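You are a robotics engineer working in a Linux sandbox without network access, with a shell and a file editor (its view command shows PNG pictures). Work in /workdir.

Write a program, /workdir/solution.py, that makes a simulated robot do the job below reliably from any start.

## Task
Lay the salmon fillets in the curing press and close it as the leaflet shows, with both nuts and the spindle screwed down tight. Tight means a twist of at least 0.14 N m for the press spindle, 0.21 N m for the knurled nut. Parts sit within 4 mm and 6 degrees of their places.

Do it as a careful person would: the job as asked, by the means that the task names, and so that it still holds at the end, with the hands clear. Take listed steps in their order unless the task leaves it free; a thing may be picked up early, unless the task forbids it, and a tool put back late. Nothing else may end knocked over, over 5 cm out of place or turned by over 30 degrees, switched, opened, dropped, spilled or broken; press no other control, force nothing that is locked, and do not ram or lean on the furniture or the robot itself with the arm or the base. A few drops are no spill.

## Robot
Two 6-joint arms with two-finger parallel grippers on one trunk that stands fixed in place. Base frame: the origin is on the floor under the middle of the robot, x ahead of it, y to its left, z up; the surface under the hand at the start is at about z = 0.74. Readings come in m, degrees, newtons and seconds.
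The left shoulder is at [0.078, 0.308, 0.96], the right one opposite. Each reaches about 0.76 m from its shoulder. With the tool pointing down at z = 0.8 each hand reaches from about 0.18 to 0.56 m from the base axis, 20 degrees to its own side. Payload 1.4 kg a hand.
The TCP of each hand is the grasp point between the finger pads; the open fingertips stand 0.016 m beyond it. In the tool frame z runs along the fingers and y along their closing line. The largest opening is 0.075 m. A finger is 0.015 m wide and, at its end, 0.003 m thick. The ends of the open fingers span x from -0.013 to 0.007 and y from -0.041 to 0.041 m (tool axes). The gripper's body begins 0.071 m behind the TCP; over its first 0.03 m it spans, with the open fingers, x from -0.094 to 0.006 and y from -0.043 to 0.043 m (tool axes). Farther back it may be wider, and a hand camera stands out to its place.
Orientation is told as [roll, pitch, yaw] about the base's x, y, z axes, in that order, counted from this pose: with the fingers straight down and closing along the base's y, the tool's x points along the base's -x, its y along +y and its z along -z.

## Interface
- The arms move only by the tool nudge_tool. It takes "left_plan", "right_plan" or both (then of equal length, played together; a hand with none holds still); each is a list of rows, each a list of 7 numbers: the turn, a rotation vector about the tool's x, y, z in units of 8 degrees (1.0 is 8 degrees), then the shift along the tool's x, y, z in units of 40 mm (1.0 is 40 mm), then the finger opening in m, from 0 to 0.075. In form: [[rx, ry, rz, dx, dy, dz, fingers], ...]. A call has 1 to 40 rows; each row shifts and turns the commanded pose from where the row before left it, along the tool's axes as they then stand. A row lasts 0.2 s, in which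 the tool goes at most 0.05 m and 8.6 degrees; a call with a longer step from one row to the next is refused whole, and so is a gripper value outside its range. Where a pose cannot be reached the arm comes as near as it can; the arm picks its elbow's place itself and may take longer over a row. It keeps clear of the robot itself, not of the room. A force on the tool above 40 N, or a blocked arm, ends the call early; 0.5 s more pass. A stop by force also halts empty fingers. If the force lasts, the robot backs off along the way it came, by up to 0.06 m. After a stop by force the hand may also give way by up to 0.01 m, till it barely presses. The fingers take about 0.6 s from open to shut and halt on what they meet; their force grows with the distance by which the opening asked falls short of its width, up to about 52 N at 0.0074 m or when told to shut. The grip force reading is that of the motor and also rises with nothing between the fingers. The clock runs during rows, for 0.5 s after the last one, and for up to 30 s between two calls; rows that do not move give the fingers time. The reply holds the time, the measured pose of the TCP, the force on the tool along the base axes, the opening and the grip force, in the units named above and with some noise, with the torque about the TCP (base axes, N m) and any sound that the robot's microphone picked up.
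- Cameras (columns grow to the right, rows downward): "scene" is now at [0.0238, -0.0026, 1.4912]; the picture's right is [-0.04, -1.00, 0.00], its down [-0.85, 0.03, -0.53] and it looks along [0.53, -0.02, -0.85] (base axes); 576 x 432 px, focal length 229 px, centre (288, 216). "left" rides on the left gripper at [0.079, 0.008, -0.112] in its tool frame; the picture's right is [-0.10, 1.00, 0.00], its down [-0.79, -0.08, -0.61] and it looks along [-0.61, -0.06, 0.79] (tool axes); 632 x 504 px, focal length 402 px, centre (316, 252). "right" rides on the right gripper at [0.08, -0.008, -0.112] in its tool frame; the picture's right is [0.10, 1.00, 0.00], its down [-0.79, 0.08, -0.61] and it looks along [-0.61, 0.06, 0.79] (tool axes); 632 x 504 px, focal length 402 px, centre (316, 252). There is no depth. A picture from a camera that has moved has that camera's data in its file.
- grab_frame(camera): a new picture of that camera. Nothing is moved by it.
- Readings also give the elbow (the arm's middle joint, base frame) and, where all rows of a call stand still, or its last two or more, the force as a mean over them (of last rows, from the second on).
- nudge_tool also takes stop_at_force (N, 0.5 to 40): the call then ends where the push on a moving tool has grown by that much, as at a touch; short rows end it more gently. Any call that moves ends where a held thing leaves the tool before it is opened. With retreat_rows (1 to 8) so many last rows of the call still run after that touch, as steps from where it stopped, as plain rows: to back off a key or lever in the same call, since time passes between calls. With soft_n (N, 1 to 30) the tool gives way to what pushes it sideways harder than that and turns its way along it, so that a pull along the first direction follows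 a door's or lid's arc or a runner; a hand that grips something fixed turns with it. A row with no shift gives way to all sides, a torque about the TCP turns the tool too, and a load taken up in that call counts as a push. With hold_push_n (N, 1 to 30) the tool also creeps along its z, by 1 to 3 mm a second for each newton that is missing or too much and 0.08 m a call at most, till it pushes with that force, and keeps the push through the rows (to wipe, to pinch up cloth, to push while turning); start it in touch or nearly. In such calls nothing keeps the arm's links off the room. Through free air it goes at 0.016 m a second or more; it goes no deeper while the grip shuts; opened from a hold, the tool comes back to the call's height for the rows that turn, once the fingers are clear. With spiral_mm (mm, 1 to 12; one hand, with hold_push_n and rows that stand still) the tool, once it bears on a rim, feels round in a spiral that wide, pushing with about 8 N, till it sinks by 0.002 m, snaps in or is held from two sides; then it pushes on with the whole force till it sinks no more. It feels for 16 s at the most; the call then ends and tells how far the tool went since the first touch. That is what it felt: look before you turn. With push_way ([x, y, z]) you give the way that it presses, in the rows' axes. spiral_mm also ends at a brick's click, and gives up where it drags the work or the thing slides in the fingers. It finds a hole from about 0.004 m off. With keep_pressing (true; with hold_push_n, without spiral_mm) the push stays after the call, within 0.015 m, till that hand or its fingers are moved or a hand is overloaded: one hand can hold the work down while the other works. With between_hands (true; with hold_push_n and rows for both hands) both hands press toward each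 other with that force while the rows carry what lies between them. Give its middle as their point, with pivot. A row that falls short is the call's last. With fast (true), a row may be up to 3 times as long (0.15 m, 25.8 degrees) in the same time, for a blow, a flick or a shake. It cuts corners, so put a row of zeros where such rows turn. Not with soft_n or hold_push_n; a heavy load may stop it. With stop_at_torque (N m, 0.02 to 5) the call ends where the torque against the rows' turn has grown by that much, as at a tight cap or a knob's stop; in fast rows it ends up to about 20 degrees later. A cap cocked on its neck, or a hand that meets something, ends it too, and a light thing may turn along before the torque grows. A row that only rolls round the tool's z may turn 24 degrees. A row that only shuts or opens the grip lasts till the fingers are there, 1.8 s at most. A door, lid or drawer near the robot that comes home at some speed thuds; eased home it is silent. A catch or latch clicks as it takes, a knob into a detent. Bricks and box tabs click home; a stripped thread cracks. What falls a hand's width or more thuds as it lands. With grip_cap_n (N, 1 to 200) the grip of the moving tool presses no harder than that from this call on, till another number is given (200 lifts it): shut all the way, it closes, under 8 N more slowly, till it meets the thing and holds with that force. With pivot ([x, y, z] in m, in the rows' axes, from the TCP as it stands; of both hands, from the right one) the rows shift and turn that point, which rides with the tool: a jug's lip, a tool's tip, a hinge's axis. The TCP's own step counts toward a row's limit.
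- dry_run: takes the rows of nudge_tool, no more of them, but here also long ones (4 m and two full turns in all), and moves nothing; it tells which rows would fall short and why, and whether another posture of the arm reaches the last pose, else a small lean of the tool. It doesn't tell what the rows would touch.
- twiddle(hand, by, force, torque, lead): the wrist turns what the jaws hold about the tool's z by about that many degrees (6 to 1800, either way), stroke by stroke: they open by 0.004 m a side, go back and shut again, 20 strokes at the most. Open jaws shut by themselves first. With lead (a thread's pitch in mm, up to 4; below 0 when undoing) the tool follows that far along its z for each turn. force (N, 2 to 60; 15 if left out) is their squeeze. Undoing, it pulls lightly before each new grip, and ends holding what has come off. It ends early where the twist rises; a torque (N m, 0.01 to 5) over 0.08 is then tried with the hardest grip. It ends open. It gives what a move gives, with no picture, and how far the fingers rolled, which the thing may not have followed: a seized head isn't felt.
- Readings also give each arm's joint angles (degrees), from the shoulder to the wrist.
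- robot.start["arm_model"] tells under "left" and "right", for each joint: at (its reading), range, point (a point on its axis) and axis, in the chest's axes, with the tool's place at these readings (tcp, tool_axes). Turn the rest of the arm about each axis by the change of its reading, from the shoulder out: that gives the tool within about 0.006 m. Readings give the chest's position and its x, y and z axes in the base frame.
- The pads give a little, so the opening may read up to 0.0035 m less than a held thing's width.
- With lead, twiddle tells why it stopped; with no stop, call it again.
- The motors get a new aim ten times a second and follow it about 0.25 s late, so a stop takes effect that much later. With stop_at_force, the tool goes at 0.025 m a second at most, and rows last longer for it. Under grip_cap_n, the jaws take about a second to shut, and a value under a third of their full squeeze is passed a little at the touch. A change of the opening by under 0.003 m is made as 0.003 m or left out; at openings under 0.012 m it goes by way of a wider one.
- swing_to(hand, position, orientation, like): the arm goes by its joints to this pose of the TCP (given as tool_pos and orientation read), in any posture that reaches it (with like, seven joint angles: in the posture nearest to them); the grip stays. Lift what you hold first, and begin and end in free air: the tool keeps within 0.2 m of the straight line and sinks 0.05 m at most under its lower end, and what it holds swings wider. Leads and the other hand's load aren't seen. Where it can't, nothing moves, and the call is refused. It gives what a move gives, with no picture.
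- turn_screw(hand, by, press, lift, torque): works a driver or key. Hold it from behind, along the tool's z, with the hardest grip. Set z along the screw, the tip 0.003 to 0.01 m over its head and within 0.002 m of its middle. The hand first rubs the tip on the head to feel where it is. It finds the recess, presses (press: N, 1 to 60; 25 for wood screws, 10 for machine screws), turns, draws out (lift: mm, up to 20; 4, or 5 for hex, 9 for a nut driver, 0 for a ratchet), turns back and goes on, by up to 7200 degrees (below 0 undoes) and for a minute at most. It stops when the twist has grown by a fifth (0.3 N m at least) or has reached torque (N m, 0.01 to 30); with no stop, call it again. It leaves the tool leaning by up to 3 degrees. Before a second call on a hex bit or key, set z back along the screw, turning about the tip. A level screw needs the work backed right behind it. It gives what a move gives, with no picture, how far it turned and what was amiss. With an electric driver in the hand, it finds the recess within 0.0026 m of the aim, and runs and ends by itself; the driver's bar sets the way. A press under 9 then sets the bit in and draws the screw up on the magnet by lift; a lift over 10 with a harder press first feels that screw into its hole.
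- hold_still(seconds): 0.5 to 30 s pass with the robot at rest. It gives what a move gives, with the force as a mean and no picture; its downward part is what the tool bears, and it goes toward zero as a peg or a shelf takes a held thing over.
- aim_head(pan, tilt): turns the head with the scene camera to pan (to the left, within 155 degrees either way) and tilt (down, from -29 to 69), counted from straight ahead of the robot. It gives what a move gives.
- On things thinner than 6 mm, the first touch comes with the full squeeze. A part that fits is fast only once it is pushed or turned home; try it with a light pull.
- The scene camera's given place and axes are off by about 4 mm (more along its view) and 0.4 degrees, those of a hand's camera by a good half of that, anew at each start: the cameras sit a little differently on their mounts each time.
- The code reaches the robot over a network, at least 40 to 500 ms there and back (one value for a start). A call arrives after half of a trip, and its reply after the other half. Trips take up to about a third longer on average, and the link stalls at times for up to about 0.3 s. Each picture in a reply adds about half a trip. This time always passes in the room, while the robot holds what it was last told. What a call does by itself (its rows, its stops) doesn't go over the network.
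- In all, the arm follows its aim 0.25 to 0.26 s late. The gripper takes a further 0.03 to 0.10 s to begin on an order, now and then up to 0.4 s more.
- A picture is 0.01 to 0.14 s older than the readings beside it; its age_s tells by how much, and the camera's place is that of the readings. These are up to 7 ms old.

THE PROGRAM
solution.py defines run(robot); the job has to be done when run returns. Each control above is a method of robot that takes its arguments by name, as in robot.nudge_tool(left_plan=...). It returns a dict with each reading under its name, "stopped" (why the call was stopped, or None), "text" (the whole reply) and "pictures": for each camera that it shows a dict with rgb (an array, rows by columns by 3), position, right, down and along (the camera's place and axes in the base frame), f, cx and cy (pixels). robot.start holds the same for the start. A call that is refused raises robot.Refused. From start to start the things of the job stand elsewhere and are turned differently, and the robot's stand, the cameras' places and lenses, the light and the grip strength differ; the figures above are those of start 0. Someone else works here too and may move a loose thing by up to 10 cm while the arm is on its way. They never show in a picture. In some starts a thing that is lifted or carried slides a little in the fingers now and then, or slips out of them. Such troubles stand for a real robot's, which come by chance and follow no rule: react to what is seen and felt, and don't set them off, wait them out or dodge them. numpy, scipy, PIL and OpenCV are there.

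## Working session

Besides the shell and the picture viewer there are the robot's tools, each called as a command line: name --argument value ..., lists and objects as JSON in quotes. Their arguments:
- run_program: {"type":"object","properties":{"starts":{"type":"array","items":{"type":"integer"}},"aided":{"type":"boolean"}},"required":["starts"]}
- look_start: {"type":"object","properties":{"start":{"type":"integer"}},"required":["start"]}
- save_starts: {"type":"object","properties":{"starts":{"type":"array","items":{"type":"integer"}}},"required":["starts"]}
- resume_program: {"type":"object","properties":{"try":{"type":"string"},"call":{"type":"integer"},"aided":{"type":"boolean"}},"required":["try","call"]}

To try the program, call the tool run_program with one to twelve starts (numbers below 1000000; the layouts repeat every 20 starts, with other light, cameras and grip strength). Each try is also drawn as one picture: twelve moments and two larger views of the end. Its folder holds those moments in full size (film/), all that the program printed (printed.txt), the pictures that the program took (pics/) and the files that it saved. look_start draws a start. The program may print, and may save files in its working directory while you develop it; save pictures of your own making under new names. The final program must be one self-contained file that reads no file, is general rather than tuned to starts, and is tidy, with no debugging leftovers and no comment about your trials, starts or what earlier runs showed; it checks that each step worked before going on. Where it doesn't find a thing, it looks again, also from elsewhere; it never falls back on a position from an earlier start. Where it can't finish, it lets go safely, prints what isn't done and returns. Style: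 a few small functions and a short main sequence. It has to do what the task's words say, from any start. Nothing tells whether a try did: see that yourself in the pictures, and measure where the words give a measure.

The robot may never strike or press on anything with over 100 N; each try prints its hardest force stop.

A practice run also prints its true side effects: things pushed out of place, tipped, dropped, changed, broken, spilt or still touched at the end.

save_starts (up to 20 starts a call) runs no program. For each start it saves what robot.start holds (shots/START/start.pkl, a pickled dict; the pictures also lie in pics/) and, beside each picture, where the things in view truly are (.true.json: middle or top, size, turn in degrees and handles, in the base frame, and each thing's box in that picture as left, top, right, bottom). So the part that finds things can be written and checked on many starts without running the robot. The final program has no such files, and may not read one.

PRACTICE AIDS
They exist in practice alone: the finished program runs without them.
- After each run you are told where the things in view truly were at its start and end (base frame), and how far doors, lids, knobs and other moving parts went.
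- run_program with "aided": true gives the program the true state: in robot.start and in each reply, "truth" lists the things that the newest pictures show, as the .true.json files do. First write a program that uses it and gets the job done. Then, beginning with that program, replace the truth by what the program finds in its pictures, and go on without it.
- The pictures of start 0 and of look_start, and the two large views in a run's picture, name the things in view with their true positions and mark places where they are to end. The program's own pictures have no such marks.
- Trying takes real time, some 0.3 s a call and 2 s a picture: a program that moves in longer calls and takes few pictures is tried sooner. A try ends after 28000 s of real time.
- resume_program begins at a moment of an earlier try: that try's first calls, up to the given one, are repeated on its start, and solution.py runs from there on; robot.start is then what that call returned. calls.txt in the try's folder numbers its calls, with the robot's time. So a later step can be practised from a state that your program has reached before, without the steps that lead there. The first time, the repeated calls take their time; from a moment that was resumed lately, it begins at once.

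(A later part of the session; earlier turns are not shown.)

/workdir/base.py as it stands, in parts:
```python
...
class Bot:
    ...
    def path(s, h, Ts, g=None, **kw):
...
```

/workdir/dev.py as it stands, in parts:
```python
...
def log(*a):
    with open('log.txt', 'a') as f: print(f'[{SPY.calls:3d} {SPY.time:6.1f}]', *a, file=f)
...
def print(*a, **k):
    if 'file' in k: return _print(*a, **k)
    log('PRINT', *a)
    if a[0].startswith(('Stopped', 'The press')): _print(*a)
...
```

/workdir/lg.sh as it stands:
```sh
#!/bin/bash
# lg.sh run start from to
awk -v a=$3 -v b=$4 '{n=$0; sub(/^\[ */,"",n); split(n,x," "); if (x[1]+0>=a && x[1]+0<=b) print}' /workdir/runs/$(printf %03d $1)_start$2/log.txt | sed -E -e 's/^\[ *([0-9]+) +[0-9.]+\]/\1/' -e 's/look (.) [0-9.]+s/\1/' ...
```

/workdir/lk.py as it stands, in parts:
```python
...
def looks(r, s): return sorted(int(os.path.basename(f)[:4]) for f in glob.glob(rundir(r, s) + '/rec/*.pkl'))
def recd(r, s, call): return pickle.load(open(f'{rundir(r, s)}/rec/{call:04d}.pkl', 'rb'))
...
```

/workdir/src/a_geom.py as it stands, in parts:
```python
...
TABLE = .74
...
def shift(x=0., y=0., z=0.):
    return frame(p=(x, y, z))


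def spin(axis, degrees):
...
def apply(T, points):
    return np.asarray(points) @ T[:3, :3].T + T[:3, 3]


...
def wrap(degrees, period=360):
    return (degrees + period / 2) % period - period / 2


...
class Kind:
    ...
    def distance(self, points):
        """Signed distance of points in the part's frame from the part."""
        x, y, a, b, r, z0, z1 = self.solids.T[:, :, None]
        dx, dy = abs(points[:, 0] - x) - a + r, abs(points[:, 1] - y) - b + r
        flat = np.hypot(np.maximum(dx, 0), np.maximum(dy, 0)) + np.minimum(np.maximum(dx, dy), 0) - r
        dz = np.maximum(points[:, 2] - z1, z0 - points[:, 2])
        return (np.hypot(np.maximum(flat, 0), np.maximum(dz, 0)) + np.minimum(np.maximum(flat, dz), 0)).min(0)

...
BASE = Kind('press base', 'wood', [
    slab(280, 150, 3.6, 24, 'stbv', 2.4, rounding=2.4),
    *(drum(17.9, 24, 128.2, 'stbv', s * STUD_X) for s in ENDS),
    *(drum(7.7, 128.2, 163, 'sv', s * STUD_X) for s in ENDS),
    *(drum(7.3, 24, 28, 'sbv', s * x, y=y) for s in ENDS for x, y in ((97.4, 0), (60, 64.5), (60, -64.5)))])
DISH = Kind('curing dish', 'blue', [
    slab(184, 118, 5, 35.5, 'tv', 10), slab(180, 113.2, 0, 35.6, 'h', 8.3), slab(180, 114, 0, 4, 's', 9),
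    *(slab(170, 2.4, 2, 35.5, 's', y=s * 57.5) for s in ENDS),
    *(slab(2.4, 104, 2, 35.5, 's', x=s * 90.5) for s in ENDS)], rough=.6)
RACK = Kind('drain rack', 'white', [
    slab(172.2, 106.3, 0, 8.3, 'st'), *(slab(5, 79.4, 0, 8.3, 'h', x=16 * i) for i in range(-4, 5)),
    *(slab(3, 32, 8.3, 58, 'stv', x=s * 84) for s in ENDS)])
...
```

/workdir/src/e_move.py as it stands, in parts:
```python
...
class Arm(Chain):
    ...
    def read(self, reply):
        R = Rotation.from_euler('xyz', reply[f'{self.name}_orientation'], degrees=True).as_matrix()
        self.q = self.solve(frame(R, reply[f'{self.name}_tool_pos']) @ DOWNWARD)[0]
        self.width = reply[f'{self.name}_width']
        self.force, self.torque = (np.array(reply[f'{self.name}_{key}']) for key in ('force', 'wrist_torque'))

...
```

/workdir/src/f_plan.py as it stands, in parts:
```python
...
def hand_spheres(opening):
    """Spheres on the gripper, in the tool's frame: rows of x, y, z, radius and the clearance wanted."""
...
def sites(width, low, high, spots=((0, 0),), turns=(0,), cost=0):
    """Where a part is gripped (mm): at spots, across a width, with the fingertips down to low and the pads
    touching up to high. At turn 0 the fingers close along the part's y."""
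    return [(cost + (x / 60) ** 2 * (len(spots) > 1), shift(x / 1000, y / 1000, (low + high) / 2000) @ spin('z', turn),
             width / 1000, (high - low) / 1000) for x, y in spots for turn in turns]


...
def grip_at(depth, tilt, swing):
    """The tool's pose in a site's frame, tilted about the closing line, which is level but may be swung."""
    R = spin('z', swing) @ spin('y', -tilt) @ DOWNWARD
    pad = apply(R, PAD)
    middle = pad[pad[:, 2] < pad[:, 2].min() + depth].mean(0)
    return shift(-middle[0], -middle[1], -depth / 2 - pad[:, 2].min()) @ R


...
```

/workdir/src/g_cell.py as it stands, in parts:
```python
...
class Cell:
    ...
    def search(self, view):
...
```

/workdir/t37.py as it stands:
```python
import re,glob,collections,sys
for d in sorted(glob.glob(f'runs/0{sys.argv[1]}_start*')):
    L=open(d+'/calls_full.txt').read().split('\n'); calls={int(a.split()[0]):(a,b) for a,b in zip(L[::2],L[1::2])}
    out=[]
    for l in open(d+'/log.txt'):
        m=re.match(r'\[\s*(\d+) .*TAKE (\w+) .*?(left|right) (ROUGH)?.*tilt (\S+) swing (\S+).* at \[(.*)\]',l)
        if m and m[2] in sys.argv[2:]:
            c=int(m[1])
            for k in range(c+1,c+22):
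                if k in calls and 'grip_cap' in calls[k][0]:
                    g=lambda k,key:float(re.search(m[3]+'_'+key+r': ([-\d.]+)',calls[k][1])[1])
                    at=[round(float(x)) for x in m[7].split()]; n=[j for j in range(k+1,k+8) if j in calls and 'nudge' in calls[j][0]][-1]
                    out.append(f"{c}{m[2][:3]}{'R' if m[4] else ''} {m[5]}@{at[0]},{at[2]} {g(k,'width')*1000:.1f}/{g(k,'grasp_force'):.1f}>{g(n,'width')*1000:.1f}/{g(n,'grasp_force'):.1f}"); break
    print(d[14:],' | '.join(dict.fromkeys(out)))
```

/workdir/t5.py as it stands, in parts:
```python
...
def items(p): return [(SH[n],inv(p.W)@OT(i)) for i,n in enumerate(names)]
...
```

run_program --starts '[7,19,14,15,2,4]'

```text
start 7: the program ran to its end; ended at 544 s after 350 calls; force stops 0; side effects: none; picture: runs/029_start7/film.png
truly, at the start (base frame, m): press base middle [0.462, 0.049, 0.822], turned -92.0 degrees; curing dish middle [0.358, 0.343, 0.758], turned 79.0 degrees; drain rack middle [0.512, 0.314, 0.769], turned -91.0 degrees; salmon fillet middle [0.359, -0.162, 0.761], turned -91.0 degrees; lemon slice middle [0.312, -0.434, 0.745], turned -110.0 degrees; cucumber slice middle [0.356, -0.365, 0.753], turned 101.0 degrees; salmon fillet middle [0.375, -0.295, 0.761], turned -94.0 degrees; lemon slice middle [0.473, -0.377, 0.745], turned 99.0 degrees; cucumber slice middle [0.427, -0.45, 0.745], turned 114.0 degrees; juniper sachet middle [0.338, 0.056, 0.749], turned 18.0 degrees; press plate middle [0.517, -0.221, 0.753], turned -93.0 degrees; thrust cap middle [0.653, -0.135, 0.748], turned 98.0 degrees; press beam middle [0.691, -0.015, 0.75], turned -158.0 degrees; press spindle middle [0.668, -0.251, 0.756], turned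 -129.0 degrees; knurled nut middle [0.334, 0.138, 0.748], turned 96.0 degrees; knurled nut middle [0.333, -0.065, 0.748], turned -122.0 degrees
truly, at the end (base frame, m): press base middle [0.462, 0.049, 0.822], turned -92.0 degrees; curing dish middle [0.358, 0.343, 0.758], turned 79.0 degrees; drain rack middle [0.512, 0.314, 0.769], turned -91.0 degrees; salmon fillet middle [0.36, -0.163, 0.761], turned -91.0 degrees; lemon slice middle [0.312, -0.436, 0.745], turned -109.0 degrees; cucumber slice middle [0.356, -0.365, 0.753], turned 101.0 degrees; salmon fillet middle [0.376, -0.296, 0.761], turned -93.0 degrees; lemon slice middle [0.472, -0.378, 0.745], turned 99.0 degrees; juniper sachet middle [0.338, 0.056, 0.749], turned 18.0 degrees; press plate middle [0.517, -0.221, 0.753], turned -93.0 degrees; thrust cap middle [0.653, -0.135, 0.748], turned 98.0 degrees; press beam middle [0.691, -0.015, 0.75], turned -158.0 degrees; collar middle [0.507, 0.48, 0.744], turned -174.0 degrees; collar middle [0.582, 0.451, 0.744], turned -48.0 degrees; knurled nut middle [0.334, 0.138, 0.748], turned 96.0 degrees; knurled nut middle [0.333, -0.065, 0.748], turned -122.0 degrees

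start 19: the program ran to its end; ended at 505 s after 323 calls; force stops 0; side effects: cure cucumber0 broken; picture: runs/029_start19/film.png
truly, at the start (base frame, m): press base middle [0.49, -0.014, 0.822], turned -89.0 degrees; curing dish middle [0.357, 0.286, 0.758], turned -88.0 degrees; drain rack middle [0.516, 0.307, 0.769], turned -91.0 degrees; salmon fillet middle [0.372, -0.215, 0.761], turned -93.0 degrees; lemon slice middle [0.3, -0.356, 0.75], turned -165.0 degrees; cucumber slice middle [0.313, -0.494, 0.745], turned -13.0 degrees; salmon fillet middle [0.407, -0.394, 0.761], turned -40.0 degrees; lemon slice middle [0.506, -0.455, 0.745], turned -46.0 degrees; cucumber slice middle [0.756, -0.367, 0.745], turned 90.0 degrees; juniper sachet middle [0.351, -0.083, 0.749], turned -2.0 degrees; press plate middle [0.522, -0.265, 0.753], turned -90.0 degrees; thrust cap middle [0.437, -0.496, 0.748], turned -69.0 degrees; press beam middle [0.602, -0.01, 0.75], turned -90.0 degrees; collar middle [0.612, 0.38, 0.744], turned 136.0 degrees; collar middle [0.317, 0.027, 0.744], turned -32.0 degrees; press spindle middle [0.611, -0.484, 0.756], turned -81.0 degrees
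truly, at the end (base frame, m): press base middle [0.49, -0.014, 0.822], turned -89.0 degrees; curing dish middle [0.357, 0.286, 0.758], turned -88.0 degrees; drain rack middle [0.516, 0.307, 0.769], turned -91.0 degrees; salmon fillet middle [0.373, -0.214, 0.761], turned -93.0 degrees; lemon slice middle [0.299, -0.356, 0.75], turned -165.0 degrees; salmon fillet middle [0.408, -0.394, 0.761], turned -39.0 degrees; lemon slice middle [0.508, -0.457, 0.745], turned -46.0 degrees; cucumber slice middle [0.761, -0.366, 0.745], turned 88.0 degrees; juniper sachet middle [0.351, -0.083, 0.749], turned -2.0 degrees; press plate middle [0.522, -0.265, 0.753], turned -90.0 degrees; thrust cap middle [0.437, -0.496, 0.748], turned -69.0 degrees; press beam middle [0.602, -0.01, 0.75], turned -90.0 degrees; collar middle [0.612, 0.38, 0.744], turned 136.0 degrees; collar middle [0.317, 0.027, 0.744], turned -32.0 degrees; knurled nut middle [0.376, 0.08, 0.748], turned -99.0 degrees; knurled nut middle [0.692, -0.125, 0.748], turned -8.0 degrees

start 14: the program ran to its end; ended at 536 s after 301 calls; force stops 0; side effects: none; picture: runs/029_start14/film.png
truly, at the start (base frame, m): press base middle [0.457, -0.01, 0.822], turned -90.0 degrees; curing dish middle [0.346, 0.247, 0.758], turned -89.0 degrees; drain rack middle [0.493, 0.267, 0.769], turned -80.0 degrees; salmon fillet middle [0.354, -0.217, 0.761], turned -89.0 degrees; lemon slice middle [0.336, -0.491, 0.745], turned 21.0 degrees; cucumber slice middle [0.392, -0.354, 0.753], turned -86.0 degrees; salmon fillet middle [0.359, -0.292, 0.761], turned -83.0 degrees; lemon slice middle [0.298, -0.372, 0.752], turned -108.0 degrees; cucumber slice middle [0.396, -0.41, 0.753],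 turned -46.0 degrees; juniper sachet middle [0.324, 0.0, 0.749], turned 83.0 degrees; press plate middle [0.504, -0.259, 0.753], turned -94.0 degrees; thrust cap middle [0.49, -0.447, 0.748], turned 156.0 degrees; press beam middle [0.698, -0.19, 0.75], turned -89.0 degrees; collar middle [0.536, 0.428, 0.744], turned -161.0 degrees; collar middle [0.583, 0.093, 0.744], turned -20.0 degrees; knurled nut middle [0.327, 0.096, 0.748], turned -130.0 degrees
truly, at the end (base frame, m): press base middle [0.457, -0.01, 0.822], turned -90.0 degrees; curing dish middle [0.346, 0.247, 0.758], turned -89.0 degrees; drain rack middle [0.493, 0.267, 0.769], turned -80.0 degrees; salmon fillet middle [0.354, -0.217, 0.761], turned -89.0 degrees; lemon slice middle [0.337, -0.492, 0.745], turned 20.0 degrees; cucumber slice middle [0.392, -0.354, 0.753], turned -89.0 degrees; salmon fillet middle [0.359, -0.29, 0.761], turned -82.0 degrees; lemon slice middle [0.297, -0.372, 0.751], turned -108.0 degrees; cucumber slice middle [0.395, -0.412, 0.753], turned -45.0 degrees; juniper sachet middle [0.324, 0.0, 0.749], turned 83.0 degrees; press plate middle [0.504, -0.259, 0.753], turned -94.0 degrees; thrust cap middle [0.49, -0.447, 0.748], turned 156.0 degrees; press beam middle [0.698, -0.19, 0.75], turned -89.0 degrees; collar middle [0.536, 0.428, 0.744], turned -161.0 degrees; collar middle [0.583, 0.093, 0.744], turned -20.0 degrees; press spindle middle [0.685, -0.432, 0.756], turned 146.0 degrees

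start 15: the program ran to its end; ended at 597 s after 352 calls; force stops 0; side effects: none; picture: runs/029_start15/film.png
truly, at the start (base frame, m): press base middle [0.469, -0.001, 0.822], turned -91.0 degrees; curing dish middle [0.379, 0.283, 0.758], turned -88.0 degrees; drain rack middle [0.571, 0.398, 0.769], turned 91.0 degrees; salmon fillet middle [0.384, -0.41, 0.761], turned 83.0 degrees; lemon slice middle [0.435, -0.486, 0.745], turned -73.0 degrees; cucumber slice middle [0.509, -0.432, 0.745], turned 112.0 degrees; salmon fillet middle [0.364, -0.281, 0.761], turned -90.0 degrees; lemon slice middle [0.365, -0.488, 0.745], turned 152.0 degrees; cucumber slice middle [0.48, -0.326, 0.745], turned -49.0 degrees; juniper sachet middle [0.321, 0.091, 0.749], turned 153.0 degrees; press plate middle [0.633, -0.244, 0.753], turned -4.0 degrees; thrust cap middle [0.72, -0.381, 0.748], turned -135.0 degrees; press beam middle [0.593, -0.011, 0.75], turned -92.0 degrees; collar middle [0.534, 0.209, 0.744], turned 180.0 degrees; collar middle [0.516, 0.276, 0.744], turned -69.0 degrees; press spindle middle [0.482, -0.211, 0.756], turned 117.0 degrees
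truly, at the end (base frame, m): press base middle [0.469, -0.001, 0.822], turned -91.0 degrees; curing dish middle [0.379, 0.283, 0.758], turned -88.0 degrees; drain rack middle [0.571, 0.398, 0.769], turned 91.0 degrees; salmon fillet middle [0.383, -0.411, 0.761], turned 84.0 degrees; lemon slice middle [0.436, -0.487, 0.745], turned -73.0 degrees; cucumber slice middle [0.565, -0.498, 0.745], turned 111.0 degrees; salmon fillet middle [0.364, -0.282, 0.761], turned -90.0 degrees; lemon slice middle [0.366, -0.488, 0.745], turned 151.0 degrees; cucumber slice middle [0.48, -0.327, 0.745], turned -49.0 degrees; juniper sachet middle [0.321, 0.091, 0.749], turned 153.0 degrees; press plate middle [0.633, -0.244, 0.753], turned -4.0 degrees; thrust cap middle [0.72, -0.381, 0.748], turned -135.0 degrees; press beam middle [0.593, -0.011, 0.75], turned -92.0 degrees; collar middle [0.534, 0.209, 0.744], turned 180.0 degrees; collar middle [0.516, 0.276, 0.744], turned -69.0 degrees; press spindle middle [0.482, -0.211, 0.756], turned 117.0 degrees

start 2: the program ran to its end; ended at 645 s after 353 calls; force stops 0; side effects: cure lemon0 broken; cure lemon1 broken; picture: runs/029_start2/film.png
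truly, at the start (base frame, m): press base middle [0.477, -0.056, 0.822], turned -95.0 degrees; curing dish middle [0.377, 0.241, 0.758], turned -88.0 degrees; drain rack middle [0.517, 0.215, 0.769], turned -90.0 degrees; salmon fillet middle [0.309, -0.3, 0.761], turned 130.0 degrees; lemon slice middle [0.495, -0.501, 0.745], turned 32.0 degrees; cucumber slice middle [0.384, -0.406, 0.753], turned -96.0 degrees; salmon fillet middle [0.364, -0.559, 0.753], turned -87.0 degrees; lemon slice middle [0.404, -0.302, 0.753], turned 106.0 degrees; cucumber slice middle [0.497, -0.428, 0.745], turned 123.0 degrees; juniper sachet middle [0.328, -0.039, 0.749], turned -161.0 degrees; press plate middle [0.548, -0.282, 0.753], turned -6.0 degrees; thrust cap middle [0.58, -0.529, 0.748], turned -49.0 degrees; press beam middle [0.605, -0.067, 0.75], turned -90.0 degrees; collar middle [0.481, 0.379, 0.744], turned -40.0 degrees; collar middle [0.605, 0.184, 0.744], turned 44.0 degrees; press spindle middle [0.592, -0.401, 0.777], turned 175.0 degrees
truly, at the end (base frame, m): press base middle [0.477, -0.056, 0.822], turned -95.0 degrees; curing dish middle [0.377, 0.241, 0.758], turned -88.0 degrees; drain rack middle [0.517, 0.215, 0.769], turned -90.0 degrees; salmon fillet middle [0.309, -0.3, 0.761], turned 131.0 degrees; lemon slice middle [0.505, -0.509, 0.745], turned 41.0 degrees; cucumber slice middle [0.384, -0.406, 0.753], turned -97.0 degrees; salmon fillet middle [0.369, -0.557, 0.753], turned -87.0 degrees; lemon slice middle [0.359, -0.354, 0.753], turned 107.0 degrees; cucumber slice middle [0.496, -0.429, 0.745], turned 122.0 degrees; juniper sachet middle [0.328, -0.039, 0.749], turned -161.0 degrees; press plate middle [0.548, -0.282, 0.753],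 turned -6.0 degrees; thrust cap middle [0.58, -0.529, 0.748], turned -49.0 degrees; press beam middle [0.605, -0.067, 0.75], turned -90.0 degrees; collar middle [0.481, 0.379, 0.744], turned -40.0 degrees; collar middle [0.605, 0.184, 0.744], turned 44.0 degrees; press spindle middle [0.592, -0.401, 0.777], turned 175.0 degrees

start 4: the program ran to its end; ended at 547 s after 351 calls; force stops 0; side effects: cure lemon0 broken; picture: runs/029_start4/film.png
truly, at the start (base frame, m): press base middle [0.488, 0.037, 0.822], turned -91.0 degrees; curing dish middle [0.37, 0.308, 0.758], turned -92.0 degrees; drain rack middle [0.5, 0.312, 0.769], turned -90.0 degrees; salmon fillet middle [0.354, -0.168, 0.761], turned -83.0 degrees; lemon slice middle [0.424, -0.321, 0.753], turned 94.0 degrees; cucumber slice middle [0.31, -0.453, 0.745], turned 149.0 degrees; salmon fillet middle [0.367, -0.242, 0.761], turned -77.0 degrees; lemon slice middle [0.31, -0.372, 0.749], turned -46.0 degrees; cucumber slice middle [0.518, -0.433, 0.745], turned 21.0 degrees; juniper sachet middle [0.315, 0.044, 0.749], turned 113.0 degrees; press plate middle [0.522, -0.215, 0.753], turned -90.0 degrees; thrust cap middle [0.709, -0.184, 0.748], turned 73.0 degrees; press beam middle [0.602, 0.04, 0.75], turned -90.0 degrees; collar middle [0.596, 0.408, 0.744], turned 97.0 degrees; collar middle [0.611, 0.234, 0.744], turned -105.0 degrees; press spindle middle [0.719, -0.285, 0.756], turned 68.0 degrees
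truly, at the end (base frame, m): press base middle [0.488, 0.037, 0.822], turned -91.0 degrees; curing dish middle [0.37, 0.308, 0.758], turned -92.0 degrees; drain rack middle [0.5, 0.312, 0.769], turned -90.0 degrees; salmon fillet middle [0.355, -0.168, 0.761], turned -83.0 degrees; lemon slice middle [0.424, -0.321, 0.753], turned 94.0 degrees; cucumber slice middle [0.347, -0.431, 0.745], turned 163.0 degrees; salmon fillet middle [0.368, -0.241, 0.761], turned -77.0 degrees; lemon slice middle [0.312, -0.372, 0.75], turned -46.0 degrees; cucumber slice middle [0.521, -0.435, 0.745], turned 24.0 degrees; juniper sachet middle [0.315, 0.044, 0.749], turned 113.0 degrees; press plate middle [0.522, -0.215, 0.753], turned -90.0 degrees; thrust cap middle [0.709, -0.184, 0.748], turned 73.0 degrees; press beam middle [0.602, 0.04, 0.75], turned -90.0 degrees; collar middle [0.596, 0.408, 0.744], turned 97.0 degrees; collar middle [0.611, 0.234, 0.744], turned -105.0 degrees; press spindle middle [0.719, -0.285, 0.756], turned 68.0 degrees
```

```bash
cd /workdir && cat > t50.py <<'E'
import glob,sys
R=[(*eval(l),f.split('start')[1].split('/')[0]) for f in glob.glob(f'/workdir/runs/{sys.argv[1]}_*/grip.txt') for l in open(f)]
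for m,k,res,s in sorted(R):
    w=[r[0] for r in res]; f=[r[1] for r in res]
    print(m,k,s,f'w {w[0]}..{w[-1]} F {min(f)}-{sorted(f)[len(f)//2]}-{max(f)} t {res[1][3]}',[(i,*r) for i,r in enumerate(res) if r[2] or r[1]>9 or i and r[0]<min(w[:i])-.65])
E
python3 t50.py 029
```

```text
A cucumb 15 w 39.9..39.5 F 3.1-6.3-7.5 t 2.0 [(6, 39.7, 5.1, True, 2.0), (12, 39.9, 5.7, True, 1.9)]
A cucumb 2 w 40.2..39.4 F 3.1-6.7-8.3 t 1.7 [(7, 39.7, 6.8, True, 2.1), (9, 39.7, 5.8, True, 2.2)]
A cucumb 19 w 40.2..38.4 F 0.2-1.8-50.1 t 1.7 [(4, 38.4, 50.1, False, 1.4)]
A fillet 7 w 45.8..45.8 F 5.3-6.5-9.0 t 1.5 []
A fillet 4 w 45.8..46.1 F 5.2-6.8-8.8 t 1.4 []
A fillet 19 w 46.2..46.2 F 4.3-5.5-7.8 t 1.5 []
A fillet 15 w 46.2..46.2 F 4.1-5.5-7.4 t 1.7 []
A fillet 14 w 46.3..45.5 F 0.0-5.1-7.3 t 1.7 [(13, 46.8, 0.0, True, 2.4), (14, 44.5, 3.5, False, 1.9)]
A lemon 7 w 39.0..40.0 F 4.3-5.1-9.8 t 1.4 [(0, 39.0, 9.8, False, 1.9)]
A lemon 14 w 39.5..39.5 F 2.5-4.3-5.6 t 2.1 []
A lemon 4 w 40.0..39.1 F 0.0-0.1-46.2 t 1.9 [(1, 36.8, 46.2, False, 1.9)]
A lemon 2 w 40.5..39.2 F 0.0-0.1-6.4 t 1.9 [(4, 39.2, 0.2, True, 2.6), (5, 38.1, 0.0, False, 1.9)]
B cucumb 19 w 39.6..39.3 F 3.0-6.7-18.9 t 1.6 [(20, 37.8, 18.9, False, 1.8)]
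B cucumb 4 w 39.7..39.1 F 3.0-7.4-23.1 t 1.6 [(7, 39.4, 9.2, False, 2.1), (9, 38.6, 20.7, False, 1.7), (11, 38.3, 19.3, False, 2.2), (13, 38.9, 23.1, False, 1.6), (14, 39.1, 10.0, False, 2.3), (16, 39.1, 11.6, False, 1.5), (18, 39.1, 11.0, False, 1.4), (21, 39.1, 19.5, False, 1.6)]
B cucumb 14 w 40.0..39.5 F 2.5-6.4-14.2 t 1.9 [(12, 38.5, 14.2, False, 2.2)]
B cucumb 15 w 40.3..39.9 F 2.1-5.8-10.0 t 1.8 [(4, 39.5, 10.0, False, 1.9), (6, 39.5, 9.8, False, 1.6)]
B cucumb 7 w 40.3..38.6 F 2.2-4.8-19.1 t 1.7 [(8, 39.3, 10.6, False, 1.5), (15, 39.3, 11.1, False, 1.5), (17, 39.4, 10.6, False, 1.5), (19, 38.7, 18.8, False, 1.7), (21, 38.6, 19.1, False, 1.9)]
B fillet 7 w 45.8..46.3 F 4.4-5.6-8.8 t 1.9 []
B fillet 14 w 46.0..46.0 F 3.4-5.1-7.4 t 1.9 []
B fillet 4 w 46.4..46.1 F 5.1-6.0-6.3 t 1.8 []
B fillet 2 w 46.4..46.2 F 5.1-6.3-8.1 t 2.2 []
B lemon 2 w 40.2..35.9 F 2.7-5.0-20.6 t 1.9 [(19, 38.6, 20.6, False, 2.0), (21, 35.9, 13.4, False, 2.7)]
B lemon 15 w 40.5..39.9 F 2.4-4.6-6.8 t 1.8 []
D cucumb 2 w 40.2..40.8 F 2.3-3.6-10.1 t 1.7 [(1, 39.4, 10.1, False, 1.7)]
D cucumb 14 w 41.1..41.1 F 0.8-3.3-17.2 t 1.7 [(10, 39.3, 9.9, False, 1.7), (17, 39.3, 17.2, False, 1.9)]
D cucumb 4 w 41.2..40.9 F 0.8-2.3-21.8 t 1.8 [(6, 39.1, 10.0, False, 1.7), (7, 38.9, 21.8, False, 1.6)]
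D cucumb 7 w 41.9..41.7 F 1.5-3.0-4.8 t 1.7 []
D fillet 2 w 46.2..45.6 F 1.5-5.9-22.3 t 1.9 [(1, 45.4, 20.3, False, 1.9), (2, 45.4, 11.2, False, 1.9), (12, 45.4, 11.2, False, 1.9), (17, 45.9, 22.3, False, 1.9), (19, 45.4, 19.3, False, 2.0)]
D fillet 19 w 46.2..46.2 F 1.6-6.6-12.2 t 1.8 [(3, 45.3, 11.0, False, 1.6), (5, 45.3, 11.4, False, 1.7), (8, 45.3, 12.0, False, 1.6), (10, 45.3, 12.2, False, 1.7), (13, 45.3, 11.9, False, 1.6), (17, 45.3, 11.4, False, 1.6)]
D fillet 15 w 46.2..46.2 F 4.5-5.4-6.4 t 1.8 []
D lemon 7 w 39.6..39.4 F 2.5-4.5-5.3 t 1.8 []
D lemon 15 w 40.1..40.1 F 1.1-4.5-4.9 t 1.8 []
D lemon 19 w 40.5..40.8 F 1.2-4.6-9.1 t 1.7 [(15, 39.3, 9.1, False, 1.4)]
D lemon 4 w 40.6..38.9 F 1.3-4.8-8.4 t 1.9 [(21, 38.9, 8.4, False, 1.6)]
```

```bash
cd /workdir
./lg.sh 26 17 196 310 | grep -E "TAKE|SEATED|PRINT|MOVED|SNAP|!|SPOT|inhand" | cut -c1-135 | awk '!/inhand/ || ++n%3==0'
```

```text
208 l w21.8 sachet 1.00 err[-2 2 2] tilt 0/0 inhand [5.9 0 22.9] off [-0.7 2.3 39.5] turn -0.0 lean 0.4 | low: spindl0.5 block0.4
215 r w75.0 sachet 0.84 err[1 0 1] tilt 1/0 inhand [5.1 -0 23.7] off [-1.4 -0.1 28.6] turn -0.6 lean 0.7
227 SEATED sachet [0.7 0.7 0.2] turn -0.9 lean 0.2
228 SNAP 2 juniper sachet
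228 NOT SEATED fillet [-0.2 -6.1 -0.8] turn -0.4 lean 0.7
230 NOT SEATED fillet [-0.3 -4.2 0.5] turn -0.1 lean 0.5
245 NOT SEATED fillet [9.3 16.3 1 ] turn -0.4 lean 0.2
245 TAKE fillet [483.2 -81.1 777.2] left ROUGH cost 4.8 tilt 50 swing 0 open 70 at [0 0 18]
252 BASE MOVED nudge_tool (0.491, -0.017, 0.822, -91.0)
256 BASE MOVED nudge_tool (0.491, -0.017, 0.822, -90.0)
260 l w52.6 fillet 0.52 err[-2 -4 4] tilt 3/2 inhand [21.2 0 21.2] off [13.5 15.5 19.4] turn -1.8 lean 2.9 | low: dish0.3 rack0.3 fille
260 SPOT [405.4 432.6 740 ] 21 2s
270 PRINT salmon fillet: the salmon fillet is not where it was
275 NOT SEATED fillet [-6.9 0.8 0.1] turn -3.4 lean 0.2
275 TAKE fillet [499.7 -65.7 776.3] left cost 9.0 tilt 30 swing 0 open 52 at [8 -0 18]
300 l w46.6 fillet 0.77 err[2 -1 -3] tilt 0/2 inhand [-4.1 0.1 25.3] off [1.6 -3.6 29.7] turn 0.6 lean 0.1
305 l w46.6 fillet 0.79 err[-0 0 -1] tilt 0/1 inhand [-3.4 0.4 23.6] off [-0.9 0.1 32.2] turn 0.3 lean 0.4 | low: board0.4
306 PRINT salmon fillet: the salmon fillet has shifted in the hand
307 NOT SEATED fillet [-0.7 -0.2 32.5] turn 0.5 lean 0.5
307 SPOT [392.5 259.2 740 ] 174 2s
```

```bash
cd /workdir && ./lg.sh 26 13 684 712 | grep -v trim | cut -c1-135; python3 - <<'E'
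import sys; sys.path.insert(0,'/workdir')
from lk import *
last=None
for c in looks(26,17):
    if c<330:
        R=recd(26,17,c); d=[(x['centre'],x['yaw'],x['tilt']) for x in R['truth'] if x['name']=='curing dish']
        if d and d!=last and (d[0][0][2]<.8): print(c,d); last=d
E
```

```text
684 creep [0 0 -1] went [0.5 -0.1 -2 ] F [7.1 5.6 -0.4] -> [-5.1 -3.4 0 ]
688 view r nut dist 0.22 az 176 el 48 3s
690 r w75.0 nut 0.96 err[1 -0 -0] tilt 0/0 off [-0 -0.9 -1.1] turn -0.2 lean 0.1
690 SEATED nut [-0 -0.9 -1.1] turn -0.2 lean 0.1
691 SNAP 8 knurled nut
693 view l nut dist 0.22 az 140 el 48 2s
695 l w74.9 nut 0.48 err[-2 2 -6] tilt 0/90 | low: nut0.5 dish0.5
695 TAKE nut [320.8 102.5 740 ] left cost 0.2 tilt 10 swing 0 open 43 at [0 0 10]
697 l w42.9 nut 0.29 err[-2 1 -6] tilt 0/90 | low: nut0.3
697 PRINT knurled nut: the knurled nut is not where it was
700 view l nut dist 0.22 az -157 el 66 2s
702 l w74.9 nut 0.50 err[-3 2 -6] tilt 0/90 | low: nut0.5 dish0.5
702 TAKE nut [320.1 102.8 740 ] left cost 0.3 tilt 10 swing 0 open 43 at [0 0 10]
704 l w42.9 nut 0.37 err[-3 2 -6] tilt 0/90 | low: nut0.4
704 PRINT knurled nut: the knurled nut is not where it was
707 view l nut dist 0.22 az 140 el 48 2s
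709 l w74.9 nut 0.43 err[-2 2 -6] tilt 0/90 | low: nut0.4 dish0.5
709 PRINT knurled nut: the knurled nut is not where it was
711 view l nut dist 0.22 az -157 el 66 2s
11 [([0.419, 0.326, 0.758], 78.0, 0)]
45 [([0.419, 0.327, 0.791], 78.0, 0)]
56 [([0.491, -0.015, 0.795], -91.0, 0)]
59 [([0.49, -0.014, 0.785], -91.0, 0)]
64 [([0.49, -0.015, 0.782], -91.0, 0)]
102 [([0.49, -0.018, 0.782], -91.0, 0)]
184 [([0.49, -0.015, 0.782], -92.0, 0)]
245 [([0.49, -0.018, 0.782], -92.0, 0)]
253 [([0.49, -0.018, 0.782], -91.0, 0)]
260 [([0.49, -0.014, 0.79], -92.0, 5)]
264 [([0.489, -0.019, 0.787], -93.0, 4)]
296 [([0.49, -0.019, 0.787], -93.0, 4)]
```

```bash
cd /workdir && cat > slips.py <<'E'
import sys,re; from lk import *
N={'dish':'curing dish','rack':'drain rack','fillet':'salmon fillet','lemon':'lemon slice','cucumb':'cucumber slice','sachet':'juniper sachet','plate':'press plate','cap':'thrust cap','beam':'press beam','collar':'collar','nut':'knurled nut','spindl':'press spindle'}
for r in map(int,sys.argv[1:]):
  for d in sorted(glob.glob(f'runs/{r:03d}_start*')):
    s=int(d.split('start')[1]); k=None
    C=open(d+'/calls_full.txt',errors='ignore').read().split('\n')
    for l in open(d+'/log.txt',errors='ignore'):
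        if 'TAKE' in l: k=l.split('TAKE ')[1].split()[0]; tk=l
        if ' ! ' in l and ('left the tool' in l or 'thud' in l):
            c=int(l[1:].split()[0]); i=[j for j,h in enumerate(C) if h.startswith(f'{c} ')][0]
            a='left' if 'left_plan' in C[i] else 'right'; p=np.array(eval(re.search(a+r'_tool_pos: (\[.*?\])',C[i+1])[1]))
            after=''
            for c2 in [x for x in looks(r,s) if x>c][:6]:
                T=[x for x in recd(r,s,c2)['truth'] or [] if x['name']==N[k] and norm(np.array(x['centre'][:2])-p[:2])<.2]
                if T: x=min(T,key=lambda x:norm(np.array(x['centre'])-p)); after=f"{x['centre']} tilt {x['tilt']}"; break
            print(f'{r}:{s}:{c}',k,'+%d'%(c-int(tk[1:].split()[0])),'cap' if 'cap_n' in C[i] else '',re.search(r'row \d+|thud',l)[0],'of',re.search(r"plan': (\d+)",C[i])[1] if 'plan' in C[i] else '',p.round(3).tolist(),after)
E
python3 slips.py 23 24 25 26
```

```text
24:0:881 nut +204  row 14 of 14 [0.505, 0.177, 0.919] 
24:1:487 fillet +12  row 4 of 7 [0.427, -0.021, 0.839] 
24:1:1316 nut +205  row 14 of 15 [0.44, 0.144, 0.915] 
24:3:1461 spindl +303 cap row 2 of 2 [0.53, 0.054, 0.949] 
24:3:1474 spindl +316  row 13 of 13 [0.53, 0.055, 0.945] 
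24:5:960 nut +242  row 14 of 15 [0.47, 0.218, 0.918] 
26:10:163 fillet +6  row 4 of 7 [0.653, -0.247, 0.79] [0.651, -0.25, 0.767] tilt 0
26:10:886 nut +145  row 9 of 9 [0.498, -0.056, 0.93] 
26:10:893 nut +152  row 9 of 9 [0.495, -0.049, 0.93] 
26:10:900 nut +159  row 9 of 9 [0.495, -0.049, 0.93] 
26:10:908 nut +167  row 1 of 9 [0.495, -0.05, 0.93] 
26:10:1001 nut +260  row 9 of 9 [0.445, 0.167, 0.921] 
26:10:1002 nut +261  row 1 of 2 [0.445, 0.167, 0.922] 
26:10:1061 spindl +39  thud of 2 [0.469, 0.056, 0.962] [0.348, 0.084, 0.777] tilt 180
26:10:1091 spindl +18  thud of 4 [0.389, 0.018, 0.904] [0.379, -0.047, 0.777] tilt 180
26:10:1141 spindl +39  thud of 17 [0.383, -0.025, 0.944] 
26:12:130 fillet +9 cap row 2 of 2 [0.338, -0.15, 0.781] [0.346, -0.152, 0.782] tilt 31
26:13:636 nut +12  row 7 of 7 [0.342, 0.097, 0.796] [0.329, 0.105, 0.754] tilt 90
26:13:1058 nut +261  row 2 of 9 [0.483, 0.175, 0.912] [0.465, 0.167, 0.905] tilt 180
26:13:1066 nut +269  row 9 of 9 [0.439, 0.158, 0.913] [0.465, 0.167, 0.905] tilt 180
26:13:1073 nut +276  row 9 of 9 [0.482, 0.176, 0.911] [0.464, 0.167, 0.905] tilt 180
26:13:1083 nut +286  row 1 of 9 [0.437, 0.176, 0.914] [0.463, 0.167, 0.905] tilt 180
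26:13:1091 nut +294  row 9 of 9 [0.439, 0.16, 0.915] [0.463, 0.167, 0.905] tilt 180
26:13:1147 spindl +35  thud of 21 [0.405, -0.07, 0.899] 
26:14:79 rack +7  row 7 of 7 [0.507, 0.188, 0.824] [0.493, 0.26, 0.769] tilt 0
26:14:140 fillet +9  row 5 of 6 [0.341, -0.216, 0.91] [0.364, -0.213, 0.761] tilt 0
26:15:727 nut +121  row 4 of 9 [0.482, -0.101, 0.918] 
26:15:735 nut +129  row 4 of 9 [0.481, -0.101, 0.918] 
26:15:745 nut +139  row 4 of 9 [0.481, -0.101, 0.92] 
26:15:756 nut +150  row 4 of 9 [0.481, -0.101, 0.92] 
26:15:765 nut +159  row 2 of 2 [0.481, -0.099, 0.918] 
26:4:283 sachet +37  row 11 of 11 [0.423, 0.49, 0.862] [0.415, 0.492, 0.749] tilt 0
26:4:1032 nut +218  row 8 of 9 [0.488, 0.139, 0.927] 
26:4:1040 nut +226  row 8 of 10 [0.53, 0.144, 0.926] 
26:4:1048 nut +234  row 9 of 9 [0.484, 0.14, 0.926] 
26:4:1057 nut +243  row 9 of 9 [0.485, 0.14, 0.927] 
26:4:1073 nut +259  row 2 of 9 [0.482, 0.141, 0.924] 
26:4:1299 spindl +188  row 7 of 9 [0.521, 0.002, 0.955] [0.497, 0.03, 0.885] tilt 0
26:4:1315 spindl +204  row 9 of 9 [0.519, 0.0, 0.956] [0.497, 0.03, 0.885] tilt 0
26:4:1323 spindl +212  row 8 of 9 [0.518, 0.0, 0.956] [0.497, 0.03, 0.885] tilt 0
26:7:387 cucumb +7 cap row 2 of 2 [0.426, -0.449, 0.758] [0.428, -0.449, 0.745] tilt 0
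26:7:795 nut +126  row 6 of 8 [0.475, -0.062, 0.921] 
26:7:803 nut +134  row 3 of 8 [0.467, -0.051, 0.919] 
26:7:812 nut +143  row 4 of 8 [0.467, -0.052, 0.919] 
```

```bash
cd /workdir && cat > track.py <<'E'
# track.py run start name from to : true offsets (mm) in the base's frame whenever they change
import sys; from lk import *
def rel(T,name):
    b=[x for x in T if x['name']=='press base']
    return b and b[0], [x for x in T if x['name']==name]
if __name__=='__main__':
  r,s,a,b_=int(sys.argv[1]),int(sys.argv[2]),int(sys.argv[4]),int(sys.argv[5]); B=None; last={}
  for c in looks(r,s):
    T=recd(r,s,c)['truth'] or []
    for x in T:
        if x['name']=='press base': B=x
    if a<=c<=b_:
      for x in T:
        if sys.argv[3] in x['name']:
            p=apply(inv(shift(*B['centre'][:2],TABLE)@spin('z',B['yaw'])),x['centre'])*1000
            if norm(p[:2])<150 and p[2]<int(sys.argv[6]):
                k=(x['name'],p[0]>20,p[0]<-20,p[1]>10)
                if k not in last or norm(p-last[k])>1.4: print(c,x['name'][:8],p.round(0),round(wrap(x['yaw']-B['yaw'],90)),x['tilt'],end=' | '); last[k]=p
  print()
E
python3 track.py 26 17 fillet 120 260 56; python3 track.py 26 17 sachet 120 260 56; for s in 4 6 7 8 10 13 15; do echo -n "$s: "; python3 track.py 26 $s fillet 100 600 53; done;  ./lg.sh 26 17 214 245 | cut -c1-120
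```

```text
128 salmon f [49. -2. 53.] 0 1 | 134 salmon f [48. -2. 49.] 0 1 | 139 salmon f [47.  1. 49.] 1 0 | 166 salmon f [-44.  -1.  55.] 1 0 | 169 salmon f [-45.   3.  55.] 3 2 | 172 salmon f [44.  1. 49.] 0 0 | 172 salmon f [-47.   1.  55.] 1 2 | 176 salmon f [-47.   2.  53.] 0 3 | 184 salmon f [41.  2. 49.] 0 0 | 184 salmon f [-47.   2.  49.] 1 0 | 224 salmon f [44.  2. 49.] 0 0 | 245 salmon f [ 62. -10.  49.] 0 0 | 245 salmon f [-39.   1.  49.] 0 0 | 253 salmon f [62. -8. 49.] 0 0 | 260 salmon f [-43.   3.  53.] -1 5 | 
218 juniper  [ 1.  1. 53.] 0 1 | 224 juniper  [ 1.  0. 45.] -1 0 | 245 juniper  [ 9. -1. 45.] -1 0 | 260 juniper  [ 5. -1. 54.] -2 5 | 
4: 137 salmon f [46. -1. 51.] 1 0 | 142 salmon f [48. -2. 49.] 1 0 | 163 salmon f [  64. -123.   35.] -6 0 | 169 salmon f [48. -2. 49.] 1 0 | 169 salmon f [  64. -120.   13.] -7 0 | 171 salmon f [48. -2. 49.] 1 0 | 171 salmon f [  64. -120.   13.] -7 0 | 173 salmon f [48. -2. 49.] 1 0 | 173 salmon f [  64. -120.   13.] -7 0 | 176 salmon f [48. -2. 49.] 1 0 | 176 salmon f [  65. -122.   45.] -6 1 | 180 salmon f [48. -2. 49.] 1 0 | 191 salmon f [-47.   0.  52.] 0 1 | 196 salmon f [46. -3. 49.] 1 0 | 196 salmon f [-48.  -1.  49.] 0 0 | 392 salmon f [47. -2. 49.] 2 0 | 
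6: 142 salmon f [45. -1. 51.] 0 1 | 147 salmon f [47.  0. 49.] 0 0 | 180 salmon f [46.  1. 49.] 0 0 | 180 salmon f [-46.   0.  50.] 0 0 | 185 salmon f [44.  0. 49.] -1 0 | 185 salmon f [-48.   0.  49.] 0 0 | 
7: 144 salmon f [47. -1. 51.] 0 0 | 149 salmon f [48. -1. 49.] 0 0 | 194 salmon f [44. -1. 49.] 0 0 | 194 salmon f [-48.   1.  49.] 0 0 | 226 salmon f [-48.  -2.  50.] 0 0 | 231 salmon f [-46.   0.  49.] 0 0 | 372 salmon f [-47.   1.  49.] 0 0 | 
8: 139 salmon f [46.  1. 52.] 0 1 | 144 salmon f [49.  0. 49.] 0 0 | 187 salmon f [45. -0. 49.] -1 0 | 187 salmon f [-48.   2.  49.] 1 0 | 
10: 131 salmon f [47. -0. 52.] 1 1 | 136 salmon f [47. -0. 49.] 1 0 | 206 salmon f [-47.  -2.  52.] 1 1 | 213 salmon f [-49.   0.  49.] 1 0 | 213 salmon f [43. -0. 49.] 0 0 | 397 salmon f [-48.   1.  49.] 1 0 | 465 salmon f [45. -0. 49.] 0 0 | 
13: 145 salmon f [46. -0. 49.] -1 0 | 184 salmon f [44.  0. 49.] -2 0 | 190 salmon f [-48.   1.  49.] 0 0 | 190 salmon f [43.  1. 49.] -2 0 | 342 salmon f [-47.   2.  49.] 0 0 | 
15: 135 salmon f [48. -1. 51.] 1 0 | 141 salmon f [49. -0. 49.] 0 0 | 171 salmon f [47. -0. 49.] 0 0 | 176 salmon f [-48.   1.  49.] 1 0 | 176 salmon f [45. -1. 49.] -1 0 | 
214 l w21.8 sachet 0.76 err[3 0 0] tilt 1/0 inhand [4.6 -0.1 24.2] off [-2.7 -0.3 28.3] turn -0.7 lean 1.3 | low: block0
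215 r w75.0 sachet 0.84 err[1 0 1] tilt 1/0 inhand [5.1 -0 23.7] off [-1.4 -0.1 28.6] turn -0.6 lean 0.7
216 trim [-1.4 -0.1 -0.6]1.6 -> [0.1 -0.1 -1.6]1.1 1 calls
218 l w21.8 sachet 0.94 err[-3 5 0] tilt 1/1 inhand [5.2 -0 23.7] off [1.9 -3.5 8.1] turn -0.0 lean 1.1
219 r w75.0 sachet 1.00 err[-0 1 0] tilt 1/1 inhand [5 -0.1 23.7] off [-1 0.1 8.1] turn 0.7 lean 1.1
221 trim [-1 0.1 -6.1]3.6 -> [1.3 -0.6 1.5]1.8 2 calls
224 r w75.0 sachet 1.00 err[-1 1 0] tilt 0/0 off [1 -0.1 0 ] turn 0.0 lean 0.0
225 view l sachet dist 0.29 az 141 el 48 3s
227 l w74.8 sachet 0.85 err[-1 0 0] tilt 0/0 off [0.7 0.7 0.2] turn -0.9 lean 0.2
227 SEATED sachet [0.7 0.7 0.2] turn -0.9 lean 0.2
228 SNAP 2 juniper sachet
228 NOT SEATED fillet [-0.2 -6.1 -0.8] turn -0.4 lean 0.7
228 view l fillet dist 0.24 az 140 el 42 3s
230 l w74.8 fillet 0.79 err[-1 2 1] tilt 0/0 off [-0.3 -4.2 0.5] turn -0.1 lean 0.5
230 NOT SEATED fillet [-0.3 -4.2 0.5] turn -0.1 lean 0.5
230 PULL fillet [493.2 -60.8 776.7] right catch [540.1 -34.9 820.9] q [30 45.4 82 15.5 90.3 0.9] legs [-70 -38.7] 2s
234 r w7.9 fillet 0.91 err[-1 1 0] tilt 0/0 off [-1.1 -3.3 -0.1] turn -0.2 lean 0.5
235 trim [0.8 -6.3 -2.3]6.6 -> [1 -0.6 0.3]1.3 1 calls
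237 r w0.0 fillet 0.91 err[-1 1 0] tilt 0/0 off [-1.1 -3.4 -0.1] turn -0.3 lean 0.5
238 trim [-1.3 2.7 0.5]3.0 -> [-0.3 -0.2 -0.6]0.5 1 calls
241 view r fillet dist 0.24 az -150 el 49 3s
245 r w74.6 fillet 0.85 err[1 -1 1] tilt 0/0 off [9.3 16.3 1 ] turn -0.4 lean 0.2 | low: fillet0.5
245 NOT SEATED fillet [9.3 16.3 1 ] turn -0.4 lean 0.2
245 TAKE fillet [483.2 -81.1 777.2] left ROUGH cost 4.8 tilt 50 swing 0 open 70 at [0 0 18]
```

```bash
cd /workdir && for s in 4 6 7 8 10 13 15 17; do echo -n "$s: "; python3 track.py 26 $s rack 100 640 58 | sed 's/drain ra//g; s/  */ /g'| cut -c1-260; done; python3 t37.py 26 fillet | sed -E 's/ [0-9.]+\/[0-9.]+>[0-9.]+\/[0-9.]+//g; s/fil//g' | cut -c1-150; cat > t51.py <<'E'
from lk import *
sp=lambda o:hand_spheres(o)
seat=shift(.0465,0,.036)@spin('z',90)
for x in (0,8,12,16):
  for low in (4,8,12):
    row=[]
    for tilt in (20,30,38,45,50):
        _,site,w,d=sites(48,low,24,[(x,0)])[0]; best=-9
        for sg in (1,-1):
            T=seat@shift(sg*x/1000,0,(low+24)/2000)@grip_at(d,tilt,0)
            P=apply(T,sp(.051)[:,:3]); r=sp(.051)[:,3]
            g=min((RACK.distance(P-[0,0,.028])-r)[P[:,2]>.045].min(),(DISH.distance(P-[0,0,.024])-r).min(),(BASE.distance(P)-r).min()); best=max(best,g)
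        row.append(round(best*1000,1))
    print(x,low,row)
E
python3 t51.py | sed 's/np.float64//g'
```

```text
4: 107 [-1. -0. 57.] -1 0 | 142 [ 3. 0. 57.] 0 0 | 196 [ 0. -0. 57.] 0 0 | 
6: 100 [-1. 1. 57.] 0 0 | 147 [ 1. 1. 57.] 1 0 | 185 [-3. 1. 57.] 0 0 | 
7: 111 [ 1. 1. 57.] 0 0 | 194 [-2. 1. 57.] -1 0 | 
8: 104 [ 2. -0. 57.] -1 0 | 144 [ 5. -1. 57.] 0 0 | 182 [ 4. -0. 57.] 0 0 | 187 [-0. -1. 57.] -1 0 | 
10: 103 [-2. -1. 57.] 1 0 | 136 [ 2. -2. 57.] 1 0 | 202 [ 1. -1. 57.] 1 0 | 213 [-3. -1. 57.] 0 0 | 397 [-1. 0. 57.] 0 0 | 
13: 107 [-1. 1. 57.] 0 0 | 145 [ 2. 1. 57.] 0 0 | 184 [-1. 2. 57.] -1 0 | 
15: 105 [ 0. -1. 57.] 0 0 | 141 [ 3. 0. 57.] 0 0 | 176 [-2. -0. 57.] -1 0 | 
17: 102 [-0. 0. 57.] 0 0 | 139 [ 3. -1. 57.] 0 0 | 169 [ 2. 0. 57.] 0 0 | 172 [-0. 0. 57.] 0 0 | 184 [-4. 1. 57.] -1 0 | 245 [ 5. 0. 57.] -1 0 | 253 [ 4. 1. 57.] 0 0 | 
10 108 30@-16,16 | 157R 45@0,14 | 174 38@8,18
11 181 10@16,18 | 205 45@8,14 | 244 -0@-16,18 | 254 50@0,16 | 288 45@0,18 | 339 50@0,16 | 383 58@-8,18
12 121 45@8,16 | 162 45@8,16 | 236 50@16,18 | 256 38@16,16
13 116 30@-8,18 | 154 50@-8,16
14 131 30@-8,18 | 144 20@-8,16 | 182 30@-16,16
15 114 30@8,18 | 150 30@16,18
16 
17 111 45@-8,16 | 149 30@-8,18 | 245R 50@0,18 | 275 30@8,18 | 318 30@8,18 | 352 45@-8,18 | 390 54@-8,18
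4 116 30@-8,18 | 151R -0@0,14 | 169 45@-16,16
6 109 45@8,16 | 156 45@-8,16
7 119 38@-8,14 | 123 30@8,18 | 158 30@8,18 | 198 45@16,16
8 113 45@-8,14 | 151 45@-16,16
0 4 [(-1.1), (-0.5), (-0.5), (1.1), (0.9)]
0 8 [(0.2), (-0.3), (0.7), (1.2), (2.0)]
0 12 [(0.2), (0.7), (0.7), (2.0), (2.0)]
8 4 [(-0.5), (1.0), (2.3), (3.4), (3.5)]
8 8 [(0.7), (2.0), (2.2), (3.8), (3.6)]
8 12 [(0.7), (2.7), (2.5), (4.1), (4.8)]
12 4 [(-0.5), (2.3), (3.4), (4.0), (5.4)]
12 8 [(2.0), (2.2), (4.1), (4.4), (5.4)]
12 12 [(2.7), (3.1), (4.8), (4.8), (5.4)]
16 4 [(2.0), (3.4), (4.1), (5.9), (6.1)]
16 8 [(2.0), (4.0), (4.5), (5.9), (6.1)]
16 12 [(2.7), (4.8), (5.0), (6.6), (6.9)]
```

```bash
cd /workdir && python3 - <<'E'
import re,glob,collections,numpy as np
D=collections.defaultdict(list)
for f in glob.glob('runs/029_*/calls_full.txt'):
    C=open(f,errors='ignore').read().split('\n')
    for i in range(0,len(C)-3,2):
        m=re.search(r"'(\w+)_plan'.*cap_n': (\d)",C[i])
        if m:
            w=float(re.search(m[1]+r'_width: ([\d.]+)',C[i+3])[1])*1000; D[(m[2],w>54)].append(w)
for k,v in D.items(): print(k,len(v),np.percentile(v,[0,5,25,50,75,95,100]).round(1))
E
./lg.sh 26 4 200 290 | grep -E "TAKE|SEATED|PRINT|!|SPOT" | cut -c1-120;  python3 track.py 26 4 sachet 200 300 70
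```

```text
('2', False) 176 [49.4 49.7 50.  50.5 51.  51.3 51.6]
('4', False) 308 [49.4 49.6 49.9 50.4 51.  51.2 51.5]
('5', True) 198 [56.4 56.7 57.  57.1 57.3 57.5 57.5]
('2', True) 66 [56.7 56.7 57.  57.1 57.2 57.3 57.5]
200 SEATED fillet [1.2 -0.8 0 ] turn 0.2 lean 0.1
203 TAKE sachet [310.8 41.7 740.3] left cost 0.9 tilt -0 swing 0 open 35 at [-12 0 9.5]
239 NOT SEATED sachet [21.6 4.4 0.1] turn -0.5 lean 0.0
239 TAKE sachet [485.6 37.4 776.2] left cost 4.0 tilt 10 swing 0 open 29 at [-12 0 11]
241 PRINT juniper sachet: the juniper sachet is not where it was
246 NOT SEATED sachet [32.3 6.1 2.3] turn -4.8 lean 2.1
246 TAKE sachet [470.7 34.7 778.4] left cost 2.6 tilt 10 swing 0 open 35 at [12 -0 11]
278 PRINT juniper sachet: the left arm cannot reach that far
279 NOT SEATED sachet [25.9 12.9 21 ] turn 1.4 lean 8.3
279 SPOT [386.7 473.7 740 ] -148 2s
283 ! nudge_tool stopped in row 11 (left hand): the held thing left the tool; the commanded pose is now the measured one
284 PRINT juniper sachet: the left arm was stopped: stopped in row 11 (left hand): the held thing left the tool; the com
288 TAKE sachet [407.8 490.9 740 ] left cost 1.8 tilt 20 swing 0 open 44 at [-12 0 11]
227 juniper  [  4. -26.  57.] -1 22 | 235 juniper  [  2. -26.  58.] -2 22 | 
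```

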